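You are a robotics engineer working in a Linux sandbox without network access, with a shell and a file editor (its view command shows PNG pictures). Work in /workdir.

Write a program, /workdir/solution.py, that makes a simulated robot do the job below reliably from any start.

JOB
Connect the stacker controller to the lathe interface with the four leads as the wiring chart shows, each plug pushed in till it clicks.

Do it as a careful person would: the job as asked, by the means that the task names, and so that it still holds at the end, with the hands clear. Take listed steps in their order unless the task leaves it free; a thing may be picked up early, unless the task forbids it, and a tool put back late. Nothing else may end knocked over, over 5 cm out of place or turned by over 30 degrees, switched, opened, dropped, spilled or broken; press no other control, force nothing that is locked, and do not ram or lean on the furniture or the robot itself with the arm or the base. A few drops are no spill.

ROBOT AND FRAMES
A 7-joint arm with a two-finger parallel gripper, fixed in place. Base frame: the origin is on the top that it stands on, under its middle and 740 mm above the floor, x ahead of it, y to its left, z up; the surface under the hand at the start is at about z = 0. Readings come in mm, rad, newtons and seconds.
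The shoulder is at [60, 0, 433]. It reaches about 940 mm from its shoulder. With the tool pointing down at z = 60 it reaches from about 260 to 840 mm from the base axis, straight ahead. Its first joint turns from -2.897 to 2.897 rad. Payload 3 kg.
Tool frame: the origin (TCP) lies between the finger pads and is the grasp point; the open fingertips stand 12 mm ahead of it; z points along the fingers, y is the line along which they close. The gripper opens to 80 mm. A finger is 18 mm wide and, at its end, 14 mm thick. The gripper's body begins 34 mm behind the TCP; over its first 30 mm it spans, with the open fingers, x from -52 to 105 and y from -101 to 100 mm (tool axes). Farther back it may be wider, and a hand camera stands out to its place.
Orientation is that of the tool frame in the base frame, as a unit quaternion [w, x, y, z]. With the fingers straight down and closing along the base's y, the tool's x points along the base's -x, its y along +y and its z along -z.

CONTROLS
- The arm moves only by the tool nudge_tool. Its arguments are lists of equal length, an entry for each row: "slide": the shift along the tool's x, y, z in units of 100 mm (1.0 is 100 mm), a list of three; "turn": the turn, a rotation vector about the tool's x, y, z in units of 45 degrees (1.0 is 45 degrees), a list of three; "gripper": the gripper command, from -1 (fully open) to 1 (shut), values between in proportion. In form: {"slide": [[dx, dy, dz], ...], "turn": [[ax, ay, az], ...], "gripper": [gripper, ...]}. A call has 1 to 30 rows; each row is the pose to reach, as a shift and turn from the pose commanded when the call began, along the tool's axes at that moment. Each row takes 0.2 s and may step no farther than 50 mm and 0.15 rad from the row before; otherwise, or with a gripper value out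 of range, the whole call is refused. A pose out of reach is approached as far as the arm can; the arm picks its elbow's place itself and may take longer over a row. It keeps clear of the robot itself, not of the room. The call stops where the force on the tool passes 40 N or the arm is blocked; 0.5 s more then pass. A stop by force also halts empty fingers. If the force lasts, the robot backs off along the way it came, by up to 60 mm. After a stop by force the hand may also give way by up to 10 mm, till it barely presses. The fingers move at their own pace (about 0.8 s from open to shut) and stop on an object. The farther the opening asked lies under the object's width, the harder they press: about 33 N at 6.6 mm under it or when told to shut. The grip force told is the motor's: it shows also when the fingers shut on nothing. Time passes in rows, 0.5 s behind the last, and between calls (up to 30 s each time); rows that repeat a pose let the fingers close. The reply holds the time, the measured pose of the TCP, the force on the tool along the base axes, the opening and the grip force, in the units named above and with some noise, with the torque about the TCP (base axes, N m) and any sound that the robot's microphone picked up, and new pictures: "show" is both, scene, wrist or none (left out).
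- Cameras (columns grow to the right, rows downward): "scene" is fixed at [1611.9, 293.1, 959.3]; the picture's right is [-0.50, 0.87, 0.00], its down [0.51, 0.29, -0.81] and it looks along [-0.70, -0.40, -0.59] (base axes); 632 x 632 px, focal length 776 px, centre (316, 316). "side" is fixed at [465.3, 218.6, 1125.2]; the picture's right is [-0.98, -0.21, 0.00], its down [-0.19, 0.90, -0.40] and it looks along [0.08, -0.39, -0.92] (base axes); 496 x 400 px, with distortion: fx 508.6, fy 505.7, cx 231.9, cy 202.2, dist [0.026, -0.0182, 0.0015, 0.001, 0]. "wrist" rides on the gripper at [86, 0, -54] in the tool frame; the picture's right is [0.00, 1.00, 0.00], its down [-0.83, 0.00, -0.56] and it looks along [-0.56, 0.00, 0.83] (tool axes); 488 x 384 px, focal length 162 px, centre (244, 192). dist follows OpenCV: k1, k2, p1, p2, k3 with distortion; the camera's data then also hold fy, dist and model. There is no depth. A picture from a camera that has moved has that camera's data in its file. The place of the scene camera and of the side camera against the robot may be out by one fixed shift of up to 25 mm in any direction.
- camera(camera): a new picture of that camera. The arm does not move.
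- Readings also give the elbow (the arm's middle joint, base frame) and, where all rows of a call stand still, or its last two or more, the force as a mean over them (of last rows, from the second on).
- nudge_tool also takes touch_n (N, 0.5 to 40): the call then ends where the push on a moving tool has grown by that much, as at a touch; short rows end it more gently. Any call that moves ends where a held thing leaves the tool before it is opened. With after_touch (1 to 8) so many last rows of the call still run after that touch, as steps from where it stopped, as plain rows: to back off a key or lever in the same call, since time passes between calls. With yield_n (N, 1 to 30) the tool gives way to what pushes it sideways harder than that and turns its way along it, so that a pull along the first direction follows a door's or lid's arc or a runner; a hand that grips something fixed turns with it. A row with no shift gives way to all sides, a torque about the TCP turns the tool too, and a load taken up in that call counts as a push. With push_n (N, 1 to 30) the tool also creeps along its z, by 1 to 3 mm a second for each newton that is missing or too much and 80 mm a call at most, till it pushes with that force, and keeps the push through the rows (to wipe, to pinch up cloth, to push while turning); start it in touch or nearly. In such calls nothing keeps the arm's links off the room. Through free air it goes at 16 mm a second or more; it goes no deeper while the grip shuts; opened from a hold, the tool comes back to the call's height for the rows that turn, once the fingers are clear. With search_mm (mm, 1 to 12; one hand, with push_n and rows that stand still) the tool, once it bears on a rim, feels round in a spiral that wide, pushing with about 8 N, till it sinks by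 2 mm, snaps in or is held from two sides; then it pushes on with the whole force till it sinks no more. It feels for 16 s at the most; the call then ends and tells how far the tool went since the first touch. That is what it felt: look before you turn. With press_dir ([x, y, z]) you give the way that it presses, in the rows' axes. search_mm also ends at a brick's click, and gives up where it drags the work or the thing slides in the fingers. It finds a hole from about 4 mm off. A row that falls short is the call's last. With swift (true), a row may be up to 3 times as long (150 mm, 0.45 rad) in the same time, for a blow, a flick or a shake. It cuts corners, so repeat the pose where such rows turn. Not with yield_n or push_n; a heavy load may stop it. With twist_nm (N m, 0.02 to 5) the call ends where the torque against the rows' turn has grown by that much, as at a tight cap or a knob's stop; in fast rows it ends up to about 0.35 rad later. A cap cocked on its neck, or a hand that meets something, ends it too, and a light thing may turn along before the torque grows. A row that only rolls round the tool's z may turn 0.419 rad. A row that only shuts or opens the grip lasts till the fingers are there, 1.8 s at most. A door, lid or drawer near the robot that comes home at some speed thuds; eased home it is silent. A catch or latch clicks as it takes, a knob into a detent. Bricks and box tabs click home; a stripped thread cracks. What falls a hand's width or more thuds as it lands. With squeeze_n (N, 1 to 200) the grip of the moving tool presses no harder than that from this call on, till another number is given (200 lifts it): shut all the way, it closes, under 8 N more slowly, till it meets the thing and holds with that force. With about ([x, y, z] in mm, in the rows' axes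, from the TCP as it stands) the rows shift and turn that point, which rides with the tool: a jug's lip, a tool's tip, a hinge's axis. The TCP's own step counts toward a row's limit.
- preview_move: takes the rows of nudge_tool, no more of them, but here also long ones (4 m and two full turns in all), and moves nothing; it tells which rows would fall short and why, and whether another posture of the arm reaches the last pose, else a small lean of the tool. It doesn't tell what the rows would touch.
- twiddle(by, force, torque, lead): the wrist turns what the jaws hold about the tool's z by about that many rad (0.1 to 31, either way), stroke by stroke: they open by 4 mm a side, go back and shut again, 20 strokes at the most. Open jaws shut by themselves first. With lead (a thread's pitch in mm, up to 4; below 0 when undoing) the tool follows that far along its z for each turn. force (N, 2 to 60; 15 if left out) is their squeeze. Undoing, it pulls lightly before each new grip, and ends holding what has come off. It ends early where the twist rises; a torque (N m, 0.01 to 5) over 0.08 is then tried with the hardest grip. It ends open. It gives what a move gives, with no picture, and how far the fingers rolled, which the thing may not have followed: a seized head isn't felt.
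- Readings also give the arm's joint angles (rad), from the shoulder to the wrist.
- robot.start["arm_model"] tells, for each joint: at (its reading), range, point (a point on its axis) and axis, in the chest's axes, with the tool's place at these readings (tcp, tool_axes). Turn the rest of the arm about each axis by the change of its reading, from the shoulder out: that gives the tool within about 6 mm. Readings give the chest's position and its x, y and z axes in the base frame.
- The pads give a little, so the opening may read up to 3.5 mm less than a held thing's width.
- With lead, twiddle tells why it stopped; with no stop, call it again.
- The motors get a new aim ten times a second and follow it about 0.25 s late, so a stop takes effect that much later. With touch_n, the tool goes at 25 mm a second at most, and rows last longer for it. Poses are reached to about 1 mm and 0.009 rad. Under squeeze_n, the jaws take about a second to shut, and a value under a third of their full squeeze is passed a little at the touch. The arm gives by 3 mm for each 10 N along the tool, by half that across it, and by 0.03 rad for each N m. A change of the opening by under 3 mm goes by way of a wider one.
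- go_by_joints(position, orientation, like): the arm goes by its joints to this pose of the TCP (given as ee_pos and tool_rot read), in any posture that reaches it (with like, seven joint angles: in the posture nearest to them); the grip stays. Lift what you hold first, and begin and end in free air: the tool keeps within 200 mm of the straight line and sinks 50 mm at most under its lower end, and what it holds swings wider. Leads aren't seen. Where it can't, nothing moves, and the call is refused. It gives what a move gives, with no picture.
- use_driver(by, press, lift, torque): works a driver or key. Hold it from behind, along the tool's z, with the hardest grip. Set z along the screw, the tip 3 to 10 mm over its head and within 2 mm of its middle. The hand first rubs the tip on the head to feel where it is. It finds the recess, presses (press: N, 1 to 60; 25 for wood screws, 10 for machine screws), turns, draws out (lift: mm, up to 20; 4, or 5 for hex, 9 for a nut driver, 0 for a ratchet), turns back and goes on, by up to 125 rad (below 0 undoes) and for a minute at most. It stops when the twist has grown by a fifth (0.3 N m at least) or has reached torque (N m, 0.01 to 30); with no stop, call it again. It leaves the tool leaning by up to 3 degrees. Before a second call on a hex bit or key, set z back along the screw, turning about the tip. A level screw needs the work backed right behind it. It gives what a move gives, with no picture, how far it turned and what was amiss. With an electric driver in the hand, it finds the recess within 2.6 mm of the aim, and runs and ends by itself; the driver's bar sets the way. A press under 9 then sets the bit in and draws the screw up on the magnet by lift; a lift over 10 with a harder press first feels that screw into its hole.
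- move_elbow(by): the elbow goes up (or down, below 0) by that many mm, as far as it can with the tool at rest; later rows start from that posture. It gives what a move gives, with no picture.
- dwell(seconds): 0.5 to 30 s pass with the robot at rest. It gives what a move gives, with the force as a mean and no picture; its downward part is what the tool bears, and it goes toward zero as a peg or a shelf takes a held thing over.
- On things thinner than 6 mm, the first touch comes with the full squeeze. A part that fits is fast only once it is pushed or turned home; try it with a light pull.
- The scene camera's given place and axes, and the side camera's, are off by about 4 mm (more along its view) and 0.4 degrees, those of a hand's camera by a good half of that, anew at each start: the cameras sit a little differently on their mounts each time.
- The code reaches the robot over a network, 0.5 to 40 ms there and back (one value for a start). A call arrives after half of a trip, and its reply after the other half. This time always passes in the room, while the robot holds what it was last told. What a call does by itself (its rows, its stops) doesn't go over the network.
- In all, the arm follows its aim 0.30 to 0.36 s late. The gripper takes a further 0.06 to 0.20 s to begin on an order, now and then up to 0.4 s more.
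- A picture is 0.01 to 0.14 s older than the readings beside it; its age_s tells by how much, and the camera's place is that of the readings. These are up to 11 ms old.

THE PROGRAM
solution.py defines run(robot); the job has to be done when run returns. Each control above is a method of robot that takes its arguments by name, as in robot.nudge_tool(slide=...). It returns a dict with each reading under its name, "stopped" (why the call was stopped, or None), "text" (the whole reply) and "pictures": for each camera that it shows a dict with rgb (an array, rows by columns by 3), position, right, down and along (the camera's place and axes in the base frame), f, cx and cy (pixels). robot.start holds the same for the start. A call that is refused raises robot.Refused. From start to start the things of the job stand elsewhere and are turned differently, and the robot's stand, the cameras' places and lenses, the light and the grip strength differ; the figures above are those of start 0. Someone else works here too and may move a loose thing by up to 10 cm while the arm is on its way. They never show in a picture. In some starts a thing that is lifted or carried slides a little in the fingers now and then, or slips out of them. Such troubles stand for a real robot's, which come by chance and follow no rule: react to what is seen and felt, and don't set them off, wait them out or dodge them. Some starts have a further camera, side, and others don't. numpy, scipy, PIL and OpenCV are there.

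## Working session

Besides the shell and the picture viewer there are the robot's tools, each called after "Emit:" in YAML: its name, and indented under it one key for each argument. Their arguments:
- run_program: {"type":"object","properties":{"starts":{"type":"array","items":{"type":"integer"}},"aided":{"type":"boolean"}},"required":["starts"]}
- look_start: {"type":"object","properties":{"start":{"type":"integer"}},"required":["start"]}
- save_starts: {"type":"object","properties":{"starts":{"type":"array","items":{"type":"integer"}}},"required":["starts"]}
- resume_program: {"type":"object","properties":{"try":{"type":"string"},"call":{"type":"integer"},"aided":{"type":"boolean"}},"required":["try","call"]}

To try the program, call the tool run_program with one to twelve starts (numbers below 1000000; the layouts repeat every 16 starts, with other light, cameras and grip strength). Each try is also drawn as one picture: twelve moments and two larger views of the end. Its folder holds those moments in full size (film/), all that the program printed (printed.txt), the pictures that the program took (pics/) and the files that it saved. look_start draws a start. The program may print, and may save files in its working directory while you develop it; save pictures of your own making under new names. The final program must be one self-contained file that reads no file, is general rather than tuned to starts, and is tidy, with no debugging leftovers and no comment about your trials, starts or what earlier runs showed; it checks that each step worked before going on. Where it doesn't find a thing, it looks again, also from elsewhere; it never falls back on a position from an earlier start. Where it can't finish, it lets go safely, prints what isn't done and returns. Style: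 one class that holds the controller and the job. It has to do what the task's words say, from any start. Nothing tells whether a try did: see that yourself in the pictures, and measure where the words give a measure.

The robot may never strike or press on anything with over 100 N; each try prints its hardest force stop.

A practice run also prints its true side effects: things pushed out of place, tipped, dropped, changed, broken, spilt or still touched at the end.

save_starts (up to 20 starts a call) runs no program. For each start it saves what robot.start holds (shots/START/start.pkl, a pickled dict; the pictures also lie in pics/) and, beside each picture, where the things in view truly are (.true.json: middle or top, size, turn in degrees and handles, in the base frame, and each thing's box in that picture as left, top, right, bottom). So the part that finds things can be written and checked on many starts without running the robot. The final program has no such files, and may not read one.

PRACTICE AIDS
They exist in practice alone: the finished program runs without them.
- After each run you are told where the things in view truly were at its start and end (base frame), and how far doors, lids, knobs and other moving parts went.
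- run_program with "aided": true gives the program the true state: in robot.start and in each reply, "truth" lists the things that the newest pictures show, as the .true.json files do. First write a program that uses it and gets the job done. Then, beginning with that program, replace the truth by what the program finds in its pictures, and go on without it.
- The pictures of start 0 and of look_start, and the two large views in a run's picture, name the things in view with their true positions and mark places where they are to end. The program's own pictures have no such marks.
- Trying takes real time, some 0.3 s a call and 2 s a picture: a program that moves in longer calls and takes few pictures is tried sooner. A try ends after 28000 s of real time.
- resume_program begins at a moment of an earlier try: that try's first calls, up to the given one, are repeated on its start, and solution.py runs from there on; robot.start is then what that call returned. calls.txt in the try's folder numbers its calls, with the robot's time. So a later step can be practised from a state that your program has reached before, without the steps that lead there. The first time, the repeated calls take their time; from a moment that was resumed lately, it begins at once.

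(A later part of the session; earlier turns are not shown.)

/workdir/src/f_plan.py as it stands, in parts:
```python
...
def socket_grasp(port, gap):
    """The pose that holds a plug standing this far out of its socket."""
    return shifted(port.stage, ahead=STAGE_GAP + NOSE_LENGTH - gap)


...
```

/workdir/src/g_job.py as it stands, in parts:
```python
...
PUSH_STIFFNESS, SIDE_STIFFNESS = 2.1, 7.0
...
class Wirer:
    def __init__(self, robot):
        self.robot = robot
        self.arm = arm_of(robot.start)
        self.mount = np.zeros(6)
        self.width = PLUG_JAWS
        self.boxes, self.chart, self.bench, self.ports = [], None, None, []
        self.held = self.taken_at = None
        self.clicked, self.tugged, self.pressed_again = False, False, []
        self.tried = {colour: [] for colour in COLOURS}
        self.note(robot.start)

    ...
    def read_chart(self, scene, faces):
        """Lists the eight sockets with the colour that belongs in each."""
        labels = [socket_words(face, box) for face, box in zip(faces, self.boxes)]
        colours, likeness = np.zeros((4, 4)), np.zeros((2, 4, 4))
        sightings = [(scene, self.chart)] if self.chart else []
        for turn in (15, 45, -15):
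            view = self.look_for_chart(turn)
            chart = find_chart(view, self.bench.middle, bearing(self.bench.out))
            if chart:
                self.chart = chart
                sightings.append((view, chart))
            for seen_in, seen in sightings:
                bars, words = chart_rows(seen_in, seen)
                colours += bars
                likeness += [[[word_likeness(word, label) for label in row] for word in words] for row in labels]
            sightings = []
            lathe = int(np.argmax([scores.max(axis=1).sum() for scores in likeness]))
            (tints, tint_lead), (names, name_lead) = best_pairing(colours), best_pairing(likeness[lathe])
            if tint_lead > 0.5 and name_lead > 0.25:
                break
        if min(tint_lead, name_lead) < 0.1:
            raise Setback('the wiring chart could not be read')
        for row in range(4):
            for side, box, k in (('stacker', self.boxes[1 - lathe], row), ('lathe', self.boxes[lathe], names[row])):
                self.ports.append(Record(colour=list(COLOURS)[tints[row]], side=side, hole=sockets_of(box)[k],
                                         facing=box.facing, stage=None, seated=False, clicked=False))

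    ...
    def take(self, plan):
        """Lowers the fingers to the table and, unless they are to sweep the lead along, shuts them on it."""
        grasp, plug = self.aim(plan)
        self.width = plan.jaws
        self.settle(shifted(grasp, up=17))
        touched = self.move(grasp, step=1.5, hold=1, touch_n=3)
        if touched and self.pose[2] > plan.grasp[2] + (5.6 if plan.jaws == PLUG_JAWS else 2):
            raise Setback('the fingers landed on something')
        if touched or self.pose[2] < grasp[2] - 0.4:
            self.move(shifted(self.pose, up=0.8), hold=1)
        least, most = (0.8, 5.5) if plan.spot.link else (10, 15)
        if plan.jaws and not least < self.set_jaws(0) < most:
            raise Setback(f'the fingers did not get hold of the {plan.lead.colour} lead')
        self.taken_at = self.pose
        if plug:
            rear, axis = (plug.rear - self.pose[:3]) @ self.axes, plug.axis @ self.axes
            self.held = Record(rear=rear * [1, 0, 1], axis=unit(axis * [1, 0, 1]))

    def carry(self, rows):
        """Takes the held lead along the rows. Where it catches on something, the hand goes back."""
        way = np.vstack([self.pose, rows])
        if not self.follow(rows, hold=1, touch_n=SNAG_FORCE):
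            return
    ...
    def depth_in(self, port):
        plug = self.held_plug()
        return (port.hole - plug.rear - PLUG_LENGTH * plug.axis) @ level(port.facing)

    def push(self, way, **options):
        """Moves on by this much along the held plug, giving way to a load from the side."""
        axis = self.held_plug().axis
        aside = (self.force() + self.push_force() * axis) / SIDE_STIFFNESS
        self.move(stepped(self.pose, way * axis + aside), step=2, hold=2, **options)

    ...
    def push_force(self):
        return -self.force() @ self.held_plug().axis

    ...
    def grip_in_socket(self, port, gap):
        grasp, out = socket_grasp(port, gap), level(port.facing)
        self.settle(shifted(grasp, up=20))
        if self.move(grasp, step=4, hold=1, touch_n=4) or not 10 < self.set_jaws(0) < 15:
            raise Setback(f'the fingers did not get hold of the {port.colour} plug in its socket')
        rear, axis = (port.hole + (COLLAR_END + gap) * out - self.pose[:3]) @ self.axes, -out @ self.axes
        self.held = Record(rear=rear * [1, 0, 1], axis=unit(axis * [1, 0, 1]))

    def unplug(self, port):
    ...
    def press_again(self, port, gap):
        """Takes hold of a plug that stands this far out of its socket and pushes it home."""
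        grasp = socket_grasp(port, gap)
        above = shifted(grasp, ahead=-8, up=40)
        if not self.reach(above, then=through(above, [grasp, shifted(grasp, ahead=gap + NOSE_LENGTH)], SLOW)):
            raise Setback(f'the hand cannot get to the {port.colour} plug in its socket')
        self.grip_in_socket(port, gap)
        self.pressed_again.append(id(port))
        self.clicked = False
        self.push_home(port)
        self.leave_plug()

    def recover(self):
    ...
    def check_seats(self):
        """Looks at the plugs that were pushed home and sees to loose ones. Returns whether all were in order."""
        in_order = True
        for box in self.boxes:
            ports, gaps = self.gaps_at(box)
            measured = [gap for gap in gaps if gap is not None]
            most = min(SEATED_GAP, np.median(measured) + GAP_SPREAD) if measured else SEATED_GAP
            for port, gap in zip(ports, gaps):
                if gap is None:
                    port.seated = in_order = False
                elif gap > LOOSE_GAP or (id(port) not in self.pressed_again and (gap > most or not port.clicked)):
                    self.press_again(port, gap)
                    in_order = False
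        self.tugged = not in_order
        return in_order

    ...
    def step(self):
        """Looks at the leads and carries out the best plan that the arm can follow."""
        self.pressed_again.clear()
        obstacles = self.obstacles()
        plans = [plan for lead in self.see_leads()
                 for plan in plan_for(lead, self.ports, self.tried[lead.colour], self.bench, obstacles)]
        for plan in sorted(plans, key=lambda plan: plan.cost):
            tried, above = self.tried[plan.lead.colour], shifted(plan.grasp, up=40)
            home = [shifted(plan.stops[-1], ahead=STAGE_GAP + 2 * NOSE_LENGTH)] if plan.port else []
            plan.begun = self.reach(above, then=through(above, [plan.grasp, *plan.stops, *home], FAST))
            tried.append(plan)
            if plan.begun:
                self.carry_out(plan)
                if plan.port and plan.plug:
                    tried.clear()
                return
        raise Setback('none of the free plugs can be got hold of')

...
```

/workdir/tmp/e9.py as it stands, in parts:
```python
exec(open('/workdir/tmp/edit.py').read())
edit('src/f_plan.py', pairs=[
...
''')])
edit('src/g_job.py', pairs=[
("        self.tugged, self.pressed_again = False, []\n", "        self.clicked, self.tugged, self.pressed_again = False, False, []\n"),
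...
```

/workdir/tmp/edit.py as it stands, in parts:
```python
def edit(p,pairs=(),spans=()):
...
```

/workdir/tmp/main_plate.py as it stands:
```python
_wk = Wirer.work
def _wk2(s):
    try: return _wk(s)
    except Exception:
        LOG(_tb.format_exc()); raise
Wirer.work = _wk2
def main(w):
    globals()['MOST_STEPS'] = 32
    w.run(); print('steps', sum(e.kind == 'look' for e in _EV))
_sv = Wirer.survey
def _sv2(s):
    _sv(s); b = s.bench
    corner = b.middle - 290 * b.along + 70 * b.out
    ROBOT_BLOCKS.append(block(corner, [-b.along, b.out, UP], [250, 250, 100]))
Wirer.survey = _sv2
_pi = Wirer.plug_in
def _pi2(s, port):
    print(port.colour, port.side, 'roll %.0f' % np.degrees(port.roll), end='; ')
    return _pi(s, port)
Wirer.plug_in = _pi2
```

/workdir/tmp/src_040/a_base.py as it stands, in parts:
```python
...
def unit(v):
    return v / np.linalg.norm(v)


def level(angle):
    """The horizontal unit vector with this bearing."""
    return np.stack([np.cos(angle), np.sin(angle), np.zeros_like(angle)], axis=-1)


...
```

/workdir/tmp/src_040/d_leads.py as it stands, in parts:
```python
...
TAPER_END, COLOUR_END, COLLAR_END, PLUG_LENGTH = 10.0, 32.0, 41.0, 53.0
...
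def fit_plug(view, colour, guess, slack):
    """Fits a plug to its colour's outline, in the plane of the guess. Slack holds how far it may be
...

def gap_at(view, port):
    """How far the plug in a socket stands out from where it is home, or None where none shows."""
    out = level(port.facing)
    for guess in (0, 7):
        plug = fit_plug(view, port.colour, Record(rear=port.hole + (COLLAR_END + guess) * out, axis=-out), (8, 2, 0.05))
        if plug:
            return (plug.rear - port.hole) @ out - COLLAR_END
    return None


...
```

```bash
cd /workdir && cat > tmp/e10.py <<'E'
exec(open('/workdir/tmp/edit.py').read())
edit('src/d_leads.py', pairs=[
('''def gap_at(view, port):
    """How far the plug in a socket stands out from where it is home, or None where none shows."""
    out = level(port.facing)
    for guess in (0, 7):
        plug = fit_plug(view, port.colour, Record(rear=port.hole + (COLLAR_END + guess) * out, axis=-out), (8, 2, 0.05))
        if plug:
            return (plug.rear - port.hole) @ out - COLLAR_END
''','''def seated_plug(port, gap):
    """A plug that stands this far out from where it is home in the socket."""
    return Record(rear=port.hole + (COLLAR_END + gap) * level(port.facing), axis=-level(port.facing))


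def gap_at(view, port):
    """How far the plug in a socket stands out from where it is home, or None where none shows."""
    for guess in (0, 7):
        plug = fit_plug(view, port.colour, seated_plug(port, guess), (8, 2, 0.05))
        if plug:
            return (plug.rear - port.hole) @ level(port.facing) - COLLAR_END
''')])
edit('src/g_job.py', pairs=[
("        self.clicked, self.tugged, self.pressed_again = False, False, []\n", "        self.clicked = self.tugged = False\n"),
("facing=box.facing, stage=None, seated=False, clicked=False))", "facing=box.facing, stage=None, seated=False, clicked=False, pressed=False))"),
("""        if plug:
            rear, axis = (plug.rear - self.pose[:3]) @ self.axes, plug.axis @ self.axes
            self.held = Record(rear=rear * [1, 0, 1], axis=unit(axis * [1, 0, 1]))
""", '''        if plug:
            self.note_held(plug)

    def note_held(self, plug):
        """Notes where a plug sits in the fingers, which centre it as they shut."""
        rear, axis = (plug.rear - self.pose[:3]) @ self.axes, plug.axis @ self.axes
        self.held = Record(rear=rear * [1, 0, 1], axis=unit(axis * [1, 0, 1]))
'''),
("        grasp, out = socket_grasp(port, gap), level(port.facing)\n", "        grasp = socket_grasp(port, gap)\n"),
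("""        rear, axis = (port.hole + (COLLAR_END + gap) * out - self.pose[:3]) @ self.axes, -out @ self.axes
        self.held = Record(rear=rear * [1, 0, 1], axis=unit(axis * [1, 0, 1]))
""", """        self.note_held(seated_plug(port, gap))
"""),
("""        self.grip_in_socket(port, gap)
        self.pressed_again.append(id(port))
        self.clicked = False
""", """        self.clicked = False
        self.grip_in_socket(port, gap)
        port.pressed = True
"""),
("(id(port) not in self.pressed_again and (gap > most or not port.clicked))", "(not port.pressed and (gap > most or not port.clicked))"),
("        self.pressed_again.clear()\n", "        for port in self.ports:\n            port.pressed = False\n"),
])
E
python3 tmp/e10.py; awk 'length>120{print FILENAME":"FNR": "length}' src/*.py; sed -n '/def depth_in/,/def recover/p' src/g_job.py; cat tmp/main_plate.py > tmp/main_t.py; cat >> tmp/main_t.py <<'E'
# practice only: the first push of two plugs is made too short, so that they stay in without a click
_ph = Wirer.push_home
_N = []
def _ph2(s, port):
    _N.append(1)
    if len(_N) in (2, 6):
        s.push(7.5 - s.depth_in(port)); s.push(1 - s.push_force() / PUSH_STIFFNESS); port.clicked |= s.clicked
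        print('short push', port.colour, port.side, 'clicked', port.clicked, end='; ')
    else: _ph(s, port)
Wirer.push_home = _ph2
_pa = Wirer.press_again
def _pa2(s, port, gap):
    _pa(s, port, gap); print('pressed', port.colour, port.side, 'gap %.1f' % gap, 'click', s.clicked, end='; ')
Wirer.press_again = _pa2
E
tmp/build.sh main_t
```

```text
    def depth_in(self, port):
        plug = self.held_plug()
        return (port.hole - plug.rear - PLUG_LENGTH * plug.axis) @ level(port.facing)

    def push(self, way, **options):
        """Moves on by this much along the held plug, giving way to a load from the side."""
        axis = self.held_plug().axis
        aside = (self.force() + self.push_force() * axis) / SIDE_STIFFNESS
        self.move(stepped(self.pose, way * axis + aside), step=2, hold=2, **options)

    def force(self):
        return np.array(self.reply.get('mean force', self.reply['ft_force']))

    def push_force(self):
        return -self.force() @ self.held_plug().axis

    def enter(self, port):
        """Brings the plug's nose into the socket, feeling for the hole where it meets the rim.
        A plug that meets the box early sits nearer to the camera, along its line of sight, than it seemed."""
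        for rise in (0, 0, 6, -6):
            self.settle(pose_for_plug(self.held, port, -10, rise))
            self.push(15, touch_n=10)
            if self.depth_in(port) < -1.5:
                self.held.rear -= self.depth_in(port) * self.held.sight
            elif self.depth_in(port) < 2:
                self.stay(push_n=9, search_mm=5, press_dir=self.held.axis.tolist())
            if self.depth_in(port) > 2:
                return
            self.push(-12)
        raise Setback(f'the {port.colour} plug did not enter its socket')

    def push_home(self, port):
        """Pushes the plug in till it clicks, harder if it doesn't at first, and eases off."""
        for force in (HOME_FORCE, 1.5 * HOME_FORCE):
            if not self.clicked:
                self.push(NOSE_LENGTH - self.depth_in(port) + (force - self.push_force()) / PUSH_STIFFNESS)
        self.push(1 - self.push_force() / PUSH_STIFFNESS)
        port.clicked |= self.clicked

    def leave_plug(self):
        self.held = self.taken_at = None
        self.set_jaws(PLUG_JAWS)
        self.move(shifted(self.pose, ahead=-8, up=40))
        self.back_off()

    def plug_in(self, port):
        """Puts the held plug into its socket. One that stays in there without a click is looked at next."""
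        self.measure_held(port.colour)
        if clearance(pose_for_plug(self.held, port, NOSE_LENGTH), self.obstacles()) < 2:
            raise Setback(f'the hand has no room to push the {port.colour} plug home')
        self.clicked = port.clicked = False
        self.enter(port)
        try:
            self.push_home(port)
        finally:
            port.seated = port.clicked or not self.held or self.depth_in(port) > NOSE_LENGTH / 2
            self.tugged |= not port.clicked
        if not port.seated:
            raise Setback(f'the {port.colour} plug jammed in its socket')
        self.leave_plug()

    def grip_in_socket(self, port, gap):
        grasp = socket_grasp(port, gap)
        self.settle(shifted(grasp, up=20))
        if self.move(grasp, step=4, hold=1, touch_n=4) or not 10 < self.set_jaws(0) < 15:
            raise Setback(f'the fingers did not get hold of the {port.colour} plug in its socket')
        self.note_held(seated_plug(port, gap))

    def unplug(self, port):
        """Pulls the plug straight out. Should it have to be laid down, that is to be in the open."""
        self.grip_in_socket(port, 0)
        self.tugged = True
        self.push(-2 * NOSE_LENGTH)
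        port.seated = False
        self.taken_at = table_grasp(self.bench.middle + 260 * self.bench.out, *self.pose[3:5])

    def carry_out(self, plan):
        if plan.plug:
            self.take(plan)
        else:
            self.unplug(plan.port)
        self.carry(through(self.pose, plan.stops, CARRY))
        if plan.port:
            plan.port.stage = plan.stops[-1]
            self.plug_in(plan.port)
        else:
            self.let_go()

    def press_again(self, port, gap):
        """Takes hold of a plug that stands this far out of its socket and pushes it home."""
        grasp = socket_grasp(port, gap)
        above = shifted(grasp, ahead=-8, up=40)
        if not self.reach(above, then=through(above, [grasp, shifted(grasp, ahead=gap + NOSE_LENGTH)], SLOW)):
            raise Setback(f'the hand cannot get to the {port.colour} plug in its socket')
        self.clicked = False
        self.grip_in_socket(port, gap)
        port.pressed = True
        self.push_home(port)
        self.leave_plug()

    def recover(self):
built
```

Emit:
run_program:
  starts: [15,13,14,3,7,11]

```text
start 15: the program ran to its end; ended at 143 s after 38 calls; force stops 0; side effects: none; picture: runs/042_start15/film.png
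truly, at the start (base frame, mm): yellow lead middle [470.0, 103.0, 3.0]; yellow plug middle [682.0, 294.0, 7.0], turned -48.0 degrees; yellow plug middle [257.0, -86.0, 7.0], turned -47.0 degrees; blue lead middle [505.0, 281.0, 6.0]; blue plug middle [729.0, 452.0, 7.0], turned 121.0 degrees; blue plug middle [261.0, 145.0, 7.0], turned -78.0 degrees; red lead middle [575.0, 216.0, 3.0]; red plug middle [788.0, 405.0, 7.0], turned -47.0 degrees; red plug middle [362.0, 27.0, 7.0], turned -45.0 degrees; green lead middle [397.0, 238.0, 3.0]; green plug middle [599.0, 437.0, 7.0], turned -49.0 degrees; green plug middle [186.0, 50.0, 7.0], turned -58.0 degrees
truly, at the end (base frame, mm): yellow lead middle [470.0, 103.0, 3.0]; yellow plug middle [682.0, 294.0, 7.0], turned -47.0 degrees; yellow plug middle [257.0, -86.0, 7.0], turned -47.0 degrees; blue lead middle [499.0, 294.0, 4.0]; blue plug middle [726.0, 465.0, 7.0], turned -49.0 degrees; blue plug middle [253.0, 156.0, 7.0], turned -59.0 degrees; red lead middle [423.0, 365.0, 5.0]; red plug middle [566.0, 230.0, 7.0], turned -155.0 degrees; red plug middle [384.0, 232.0, 14.0], turned -152.0 degrees; green lead middle [397.0, 238.0, 3.0]; green plug middle [599.0, 437.0, 7.0], turned -49.0 degrees; green plug middle [186.0, 50.0, 7.0], turned -59.0 degrees
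Stopped: 'types.SimpleNamespace' object has no attribute 'roll'.
Not done: the yellow lead at the stacker, the yellow lead at the lathe, the blue lead at the stacker, the blue lead at the lathe, the red lead at the stacker, the red lead at the lathe, the green lead at the stacker, the green lead at the lathe.
steps 1
real 106 calls 38

start 13: the program ran to its end; ended at 152 s after 52 calls; force stops 0; side effects: none; picture: runs/042_start13/film.png
truly, at the start (base frame, mm): yellow lead middle [367.0, -250.0, 3.0]; yellow plug middle [648.0, -206.0, 7.0], turned -80.0 degrees; yellow plug middle [85.0, -293.0, 7.0], turned -80.0 degrees; blue lead middle [552.0, -188.0, 3.0]; blue plug middle [832.0, -149.0, 7.0], turned -84.0 degrees; blue plug middle [274.0, -236.0, 7.0], turned -84.0 degrees; red lead middle [534.0, -283.0, 3.0]; red plug middle [815.0, -244.0, 7.0], turned -81.0 degrees; red plug middle [252.0, -322.0, 7.0], turned -81.0 degrees; green lead middle [520.0, -184.0, 4.0]; green plug middle [804.0, -200.0, 7.0], turned -91.0 degrees; green plug middle [238.0, -173.0, 7.0], turned -89.0 degrees
truly, at the end (base frame, mm): yellow lead middle [367.0, -249.0, 3.0]; yellow plug middle [648.0, -206.0, 7.0], turned 89.0 degrees; yellow plug middle [85.0, -293.0, 7.0], turned -79.0 degrees; blue lead middle [552.0, -188.0, 3.0]; blue plug middle [832.0, -149.0, 7.0], turned -84.0 degrees; blue plug middle [274.0, -236.0, 7.0], turned -83.0 degrees; red lead middle [646.0, -121.0, 6.0]; red plug middle [556.0, -287.0, 8.0], turned 140.0 degrees; red plug middle [533.0, -165.0, 10.0], turned 155.0 degrees; green lead middle [522.0, -179.0, 4.0]; green plug middle [806.0, -200.0, 7.0], turned -90.0 degrees; green plug middle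 [238.0, -173.0, 7.0], turned -87.0 degrees
Stopped: 'types.SimpleNamespace' object has no attribute 'roll'.
Not done: the yellow lead at the stacker, the yellow lead at the lathe, the blue lead at the stacker, the blue lead at the lathe, the red lead at the stacker, the red lead at the lathe, the green lead at the stacker, the green lead at the lathe.
steps 1
real 120 calls 52

start 14: the program ran to its end; ended at 116 s after 35 calls; force stops 0; side effects: none; picture: runs/042_start14/film.png
truly, at the start (base frame, mm): yellow lead middle [543.0, 201.0, 4.0]; yellow plug middle [696.0, 441.0, 7.0], turned -35.0 degrees; yellow plug middle [397.0, -42.0, 7.0], turned -35.0 degrees; blue lead middle [400.0, 271.0, 3.0]; blue plug middle [599.0, 475.0, 7.0], turned -43.0 degrees; blue plug middle [201.0, 68.0, 7.0], turned -43.0 degrees; red lead middle [523.0, 197.0, 3.0]; red plug middle [728.0, 390.0, 7.0], turned -44.0 degrees; red plug middle [343.0, -21.0, 7.0], turned -34.0 degrees; green lead middle [419.0, 127.0, 3.0]; green plug middle [606.0, 342.0, 7.0], turned -39.0 degrees; green plug middle [234.0, -88.0, 7.0], turned -40.0 degrees
truly, at the end (base frame, mm): yellow lead middle [543.0, 201.0, 4.0]; yellow plug middle [696.0, 441.0, 7.0], turned -37.0 degrees; yellow plug middle [397.0, -42.0, 7.0], turned -36.0 degrees; blue lead middle [449.0, 326.0, 5.0]; blue plug middle [636.0, 230.0, 8.0], turned 130.0 degrees; blue plug middle [301.0, 164.0, 7.0], turned -15.0 degrees; red lead middle [523.0, 197.0, 3.0]; red plug middle [728.0, 390.0, 7.0], turned -44.0 degrees; red plug middle [343.0, -21.0, 7.0], turned -33.0 degrees; green lead middle [419.0, 127.0, 3.0]; green plug middle [606.0, 342.0, 7.0], turned -39.0 degrees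; green plug middle [234.0, -88.0, 7.0], turned -40.0 degrees
Stopped: 'types.SimpleNamespace' object has no attribute 'roll'.
Not done: the yellow lead at the stacker, the yellow lead at the lathe, the blue lead at the stacker, the blue lead at the lathe, the red lead at the stacker, the red lead at the lathe, the green lead at the stacker, the green lead at the lathe.
steps 1
real 88 calls 35

start 3: the program ran to its end; ended at 161 s after 49 calls; force stops 0; side effects: none; picture: runs/042_start3/film.png
truly, at the start (base frame, mm): yellow lead middle [455.0, -315.0, 3.0]; yellow plug middle [739.0, -304.0, 7.0], turned -87.0 degrees; yellow plug middle [171.0, -326.0, 7.0], turned -86.0 degrees; blue lead middle [515.0, -64.0, 3.0]; blue plug middle [799.0, -54.0, 7.0], turned -87.0 degrees; blue plug middle [230.0, -74.0, 7.0], turned -87.0 degrees; red lead middle [322.0, -304.0, 3.0]; red plug middle [606.0, -292.0, 7.0], turned -87.0 degrees; red plug middle [37.0, -316.0, 7.0], turned -86.0 degrees; green lead middle [449.0, -153.0, 3.0]; green plug middle [732.0, -122.0, 7.0], turned -82.0 degrees; green plug middle [166.0, -185.0, 7.0], turned -83.0 degrees
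truly, at the end (base frame, mm): yellow lead middle [455.0, -315.0, 3.0]; yellow plug middle [739.0, -304.0, 7.0], turned -87.0 degrees; yellow plug middle [171.0, -326.0, 7.0], turned -86.0 degrees; blue lead middle [515.0, -64.0, 3.0]; blue plug middle [799.0, -54.0, 7.0], turned -87.0 degrees; blue plug middle [230.0, -74.0, 7.0], turned -87.0 degrees; red lead middle [496.0, -123.0, 6.0]; red plug middle [515.0, -292.0, 8.0], turned -53.0 degrees; red plug middle [317.0, -200.0, 7.0], turned -131.0 degrees; green lead middle [449.0, -153.0, 3.0]; green plug middle [732.0, -122.0, 7.0], turned -82.0 degrees; green plug middle [166.0, -185.0, 7.0], turned -83.0 degrees
Stopped: 'types.SimpleNamespace' object has no attribute 'roll'.
Not done: the yellow lead at the stacker, the yellow lead at the lathe, the blue lead at the stacker, the blue lead at the lathe, the red lead at the stacker, the red lead at the lathe, the green lead at the stacker, the green lead at the lathe.
steps 2
real 105 calls 49

start 7: the program ran to its end; ended at 155 s after 58 calls; force stops 0; side effects: none; picture: runs/042_start7/film.png
truly, at the start (base frame, mm): yellow lead middle [444.0, -225.0, 3.0]; yellow plug middle [729.0, -221.0, 7.0], turned -88.0 degrees; yellow plug middle [160.0, -228.0, 7.0], turned -88.0 degrees; blue lead middle [525.0, 11.0, 3.0]; blue plug middle [805.0, -37.0, 7.0], turned -99.0 degrees; blue plug middle [244.0, 59.0, 7.0], turned -99.0 degrees; red lead middle [508.0, -106.0, 3.0]; red plug middle [792.0, -120.0, 7.0], turned -92.0 degrees; red plug middle [224.0, -91.0, 7.0], turned -92.0 degrees; green lead middle [336.0, -144.0, 3.0]; green plug middle [621.0, -133.0, 7.0], turned -86.0 degrees; green plug middle [52.0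, -156.0, 7.0], turned -87.0 degrees
truly, at the end (base frame, mm): yellow lead middle [500.0, -197.0, 3.0]; yellow plug middle [783.0, -167.0, 7.0], turned -86.0 degrees; yellow plug middle [217.0, -228.0, 7.0], turned -85.0 degrees; blue lead middle [525.0, 11.0, 3.0]; blue plug middle [805.0, -37.0, 7.0], turned -99.0 degrees; blue plug middle [244.0, 59.0, 7.0], turned -99.0 degrees; red lead middle [530.0, -75.0, 3.0]; red plug middle [794.0, -121.0, 7.0], turned -93.0 degrees; red plug middle [334.0, -186.0, 7.0], turned -97.0 degrees; green lead middle [336.0, -144.0, 3.0]; green plug middle [621.0, -133.0, 7.0], turned -86.0 degrees; green plug middle [52.0, -156.0, 7.0], turned -87.0 degrees
Stopped: 'types.SimpleNamespace' object has no attribute 'roll'.
Not done: the yellow lead at the stacker, the yellow lead at the lathe, the blue lead at the stacker, the blue lead at the lathe, the red lead at the stacker, the red lead at the lathe, the green lead at the stacker, the green lead at the lathe.
steps 2
real 103 calls 58

start 11: the program ran to its end; ended at 185 s after 51 calls; force stops 0; side effects: none; picture: runs/042_start11/film.png
truly, at the start (base frame, mm): yellow lead middle [566.0, -119.0, 3.0]; yellow plug middle [846.0, -73.0, 7.0], turned -82.0 degrees; yellow plug middle [283.0, -156.0, 7.0], turned -80.0 degrees; blue lead middle [606.0, -35.0, 5.0]; blue plug middle [885.0, -28.0, 7.0], turned 101.0 degrees; blue plug middle [347.0, 56.0, 7.0], turned -127.0 degrees; red lead middle [507.0, -96.0, 4.0]; red plug middle [788.0, -122.0, 7.0], turned -94.0 degrees; red plug middle [224.0, -71.0, 7.0], turned -96.0 degrees; green lead middle [573.0, 30.0, 3.0]; green plug middle [853.0, 81.0, 7.0], turned -76.0 degrees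; green plug middle [295.0, -31.0, 7.0], turned -78.0 degrees
truly, at the end (base frame, mm): yellow lead middle [552.0, -114.0, 3.0]; yellow plug middle [834.0, -72.0, 7.0], turned -82.0 degrees; yellow plug middle [272.0, -158.0, 7.0], turned -82.0 degrees; blue lead middle [606.0, -35.0, 5.0]; blue plug middle [885.0, -28.0, 7.0], turned 101.0 degrees; blue plug middle [347.0, 56.0, 7.0], turned -127.0 degrees; red lead middle [573.0, 38.0, 9.0]; red plug middle [739.0, -55.0, 12.0], turned 22.0 degrees; red plug middle [490.0, -139.0, 8.0], turned 3.0 degrees; green lead middle [573.0, 30.0, 3.0]; green plug middle [853.0, 81.0, 7.0], turned -76.0 degrees; green plug middle [295.0, -31.0, 7.0], turned -78.0 degrees
Stopped: 'types.SimpleNamespace' object has no attribute 'roll'.
Not done: the yellow lead at the stacker, the yellow lead at the lathe, the blue lead at the stacker, the blue lead at the lathe, the red lead at the stacker, the red lead at the lathe, the green lead at the stacker, the green lead at the lathe.
steps 2
real 139 calls 51
```

```bash
cd /workdir; cat tmp/build.sh; cat tmp/main_t.py; echo ------; cat tmp/main_plate.py; echo -----; cat tmp/main.py; echo ----; cat tmp/dbg.py; wc -l src/*.py
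```

```text
#!/bin/bash
cd /workdir; cat src/[a-y]_*.py tmp/dbg.py tmp/${1:-main}.py > solution.py; python3 -m py_compile solution.py && echo built
_wk = Wirer.work
def _wk2(s):
    try: return _wk(s)
    except Exception:
        LOG(_tb.format_exc()); raise
Wirer.work = _wk2
def main(w):
    globals()['MOST_STEPS'] = 32
    w.run(); print('steps', sum(e.kind == 'look' for e in _EV))
_sv = Wirer.survey
def _sv2(s):
    _sv(s); b = s.bench
    corner = b.middle - 290 * b.along + 70 * b.out
    ROBOT_BLOCKS.append(block(corner, [-b.along, b.out, UP], [250, 250, 100]))
Wirer.survey = _sv2
_pi = Wirer.plug_in
def _pi2(s, port):
    print(port.colour, port.side, 'roll %.0f' % np.degrees(port.roll), end='; ')
    return _pi(s, port)
Wirer.plug_in = _pi2
# practice only: the first push of two plugs is made too short, so that they stay in without a click
_ph = Wirer.push_home
_N = []
def _ph2(s, port):
    _N.append(1)
    if len(_N) in (2, 6):
        s.push(7.5 - s.depth_in(port)); s.push(1 - s.push_force() / PUSH_STIFFNESS); port.clicked |= s.clicked
        print('short push', port.colour, port.side, 'clicked', port.clicked, end='; ')
    else: _ph(s, port)
Wirer.push_home = _ph2
_pa = Wirer.press_again
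def _pa2(s, port, gap):
    _pa(s, port, gap); print('pressed', port.colour, port.side, 'gap %.1f' % gap, 'click', s.clicked, end='; ')
Wirer.press_again = _pa2
------
_wk = Wirer.work
def _wk2(s):
    try: return _wk(s)
    except Exception:
        LOG(_tb.format_exc()); raise
Wirer.work = _wk2
def main(w):
    globals()['MOST_STEPS'] = 32
    w.run(); print('steps', sum(e.kind == 'look' for e in _EV))
_sv = Wirer.survey
def _sv2(s):
    _sv(s); b = s.bench
    corner = b.middle - 290 * b.along + 70 * b.out
    ROBOT_BLOCKS.append(block(corner, [-b.along, b.out, UP], [250, 250, 100]))
Wirer.survey = _sv2
_pi = Wirer.plug_in
def _pi2(s, port):
    print(port.colour, port.side, 'roll %.0f' % np.degrees(port.roll), end='; ')
    return _pi(s, port)
Wirer.plug_in = _pi2
-----
_wk = Wirer.work
def _wk2(s):
    try: return _wk(s)
    except Exception:
        LOG(_tb.format_exc()); raise
Wirer.work = _wk2
def main(w):
    globals()['MOST_STEPS'] = 32
    w.run(); print('steps', sum(e.kind == 'look' for e in _EV))
----


# ======== development harness
import pickle as _pk, time as _time, traceback as _tb
np.set_printoptions(suppress=True, precision=1, linewidth=250, legacy='1.25')
_LOG = []
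_F = None
def LOG(*a):
    global _F
    if _F is None: _F = open('log.txt', 'w')
    print(*a, file=_F); _F.flush()
class Spy:
    def __init__(s, r): s.r = r; s.start = r.start; s.Refused = r.Refused; s.n = 0; _LOG.append(('start', {}, r.start))
    def __getattr__(s, name):
        f = getattr(s.r, name)
        def g(**k):
            s.n += 1
            try: o = f(**k)
            except Exception as e:
                LOG('   #%d' % s.n, name, 'EXC', e); raise
            _LOG.append((name, k, o))
            opts = {a: b for a, b in k.items() if a not in ('slide', 'turn', 'gripper', 'position', 'orientation')}
            if 'like' in opts: opts['like'] = np.round(opts['like'], 1).tolist()
            if 'ee_pos' in o:
                LOG('   #%d' % s.n, name[:5], len(k.get('slide', [])), opts or '', 't', o['t'], o['ee_pos'], 'F', o['ft_force'], 'w', o['opening'], 'j', np.round(o['joint angles'], 1), o.get('heard') or '', (o['stopped'] or '')[:70])
            elif name == 'camera': LOG('   #%d' % s.n, name, 'pic', len(_LOG) - 1)
            elif 'every row is in reach' not in o['text']: LOG('   #%d' % s.n, name, o['text'][:300].replace('\n', ' | '))
            return o
        return g
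def _fmt(v):
    if isinstance(v, Record):
        return '{' + ' '.join(f'{k}={_fmt(x)}' for k, x in vars(v).items() if k not in ('rgb', 'points', 'axes', 'centre', 'f', 'top', 'grid', 'others', 'cable', 'ports', 'stops', 'own', 'fixed', 'grip')) + '}'
    if isinstance(v, np.ndarray):
        if v.size == 6: return str(np.r_[v[:3], np.degrees(v[3:])])
        if v.size == 3 and abs(np.linalg.norm(v) - 1) < 1e-6: return '<%.1f,%.1f>' % (np.degrees(bearing(v)), np.degrees(np.arcsin(v[2])))
        return str(v) if v.size < 17 else f'arr{v.shape}'
    if isinstance(v, (float, np.floating)): return '%.2f' % v
    if isinstance(v, (list, tuple)): return '[' + ', '.join(_fmt(x) for x in v[:8]) + ']'
    if isinstance(v, dict): return '{' + ', '.join(f'{k}:{_fmt(x)}' for k, x in v.items()) + '}'
    return str(v)
def _spy(f, name, args=False):
    def g(*a, **k):
        if args: LOG('>', name)
        t = _time.process_time()
        try: r = f(*a, **k)
        except Setback as e:
            LOG('!', name, e); raise
        if r is not None or name == 'fit_plug': LOG('=', name, _fmt(r)[:900], '(%.1fs)' % (_time.process_time() - t))
        return r
    return g
for _n in 'find_work_area find_chart find_socket_rows fit_boxes fit_plug best_pairing gap_at'.split():
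    if _n in globals(): globals()[_n] = _spy(globals()[_n], _n)
for _n in 'take enter push_home recover see_leads read_chart check_seats press_again'.split():
    if hasattr(Wirer, _n): setattr(Wirer, _n, _spy(getattr(Wirer, _n), _n, True))
for _n in 'depth_in push_force'.split(): setattr(Wirer, _n, _spy(getattr(Wirer, _n), _n))
_mh = Wirer.measure_held
def _mh2(s, *a, **k):
    r = _mh(s, *a, **k); h = s.held; T = tool_axes(np.array([0, 0, 0, 0, s.pose[4], 0]))
    LOG('  HELD tip', np.round(T @ (h.rear + 53 * h.axis), 2).tolist(), 'rear', np.round(T @ h.rear, 2).tolist()); return r
Wirer.measure_held = _mh2
_EV = []
_co = Wirer.carry_out
def _co2(s, plan):
    other = [e for e in plan.lead.ends if e is not plan.plug]
    pred = towed(other[0], through(plan.grasp, plan.stops, 30)[None]) if other and plan.port else None
    ev = Record(at=len(_LOG), colour=plan.lead.colour, kind=plan.port.side if plan.port else 'shift' if plan.jaws else 'sweep', grasp=plan.grasp, stops=plan.stops, cost=plan.cost, pred=pred, err='', other=other[0].rear if other else None)
    _EV.append(ev); LOG('@ PLAN', len(_EV) - 1, ev.colour, ev.kind, 'cost %.0f' % plan.cost, _fmt(plan.grasp), 'top %.0f' % plan.stops[:, 2].max())
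    try: return _co(s, plan)
    except Setback as e:
        ev.err = str(e); LOG('! plan', e); raise
Wirer.carry_out = _co2
_sl = Wirer.see_leads
def _sl2(s):
    n = len(_LOG); r = _sl(s)
    _EV.append(Record(kind='look', pics=[i for i in range(n, len(_LOG)) if _LOG[i][0] == 'camera'], ends=[(l.colour, e.rear, e.axis, e.seen) for l in r for e in l.ends]))
    return r
Wirer.see_leads = _sl2
def _dump():
    _pk.dump(_EV, open('ev.pkl', 'wb'))
    for _, _, o in _LOG:
        for p in o.get('pictures', {}).values():
            if isinstance(p['rgb'], np.ndarray) and p['rgb'].ndim == 3: p['rgb'] = cv2.imencode('.png', p['rgb'])[1].tobytes()
    _pk.dump(_LOG, open('log.pkl', 'wb'))
def run(robot):
    if 'arm_model' not in robot.start: globals()['arm_of'] = lambda s: None
    t = _time.time(); w = Wirer(Spy(robot))
    try: main(w)
    except Exception:
        LOG(_tb.format_exc()); print(_tb.format_exc()[-200:])
    _pk.dump({k: v for k, v in vars(w).items() if k not in ('robot', 'reply', 'tried', 'survey')}, open('state.pkl', 'wb'))
    _dump(); print('real %.0f' % (_time.time() - t), 'calls', w.robot.n)
  121 src/a_base.py
  127 src/b_box.py
   91 src/c_chart.py
  151 src/d_leads.py
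  121 src/e_room.py
   69 src/e_sarm.py
  319 src/f_plan.py
  648 src/g_job.py
 1647 total
```

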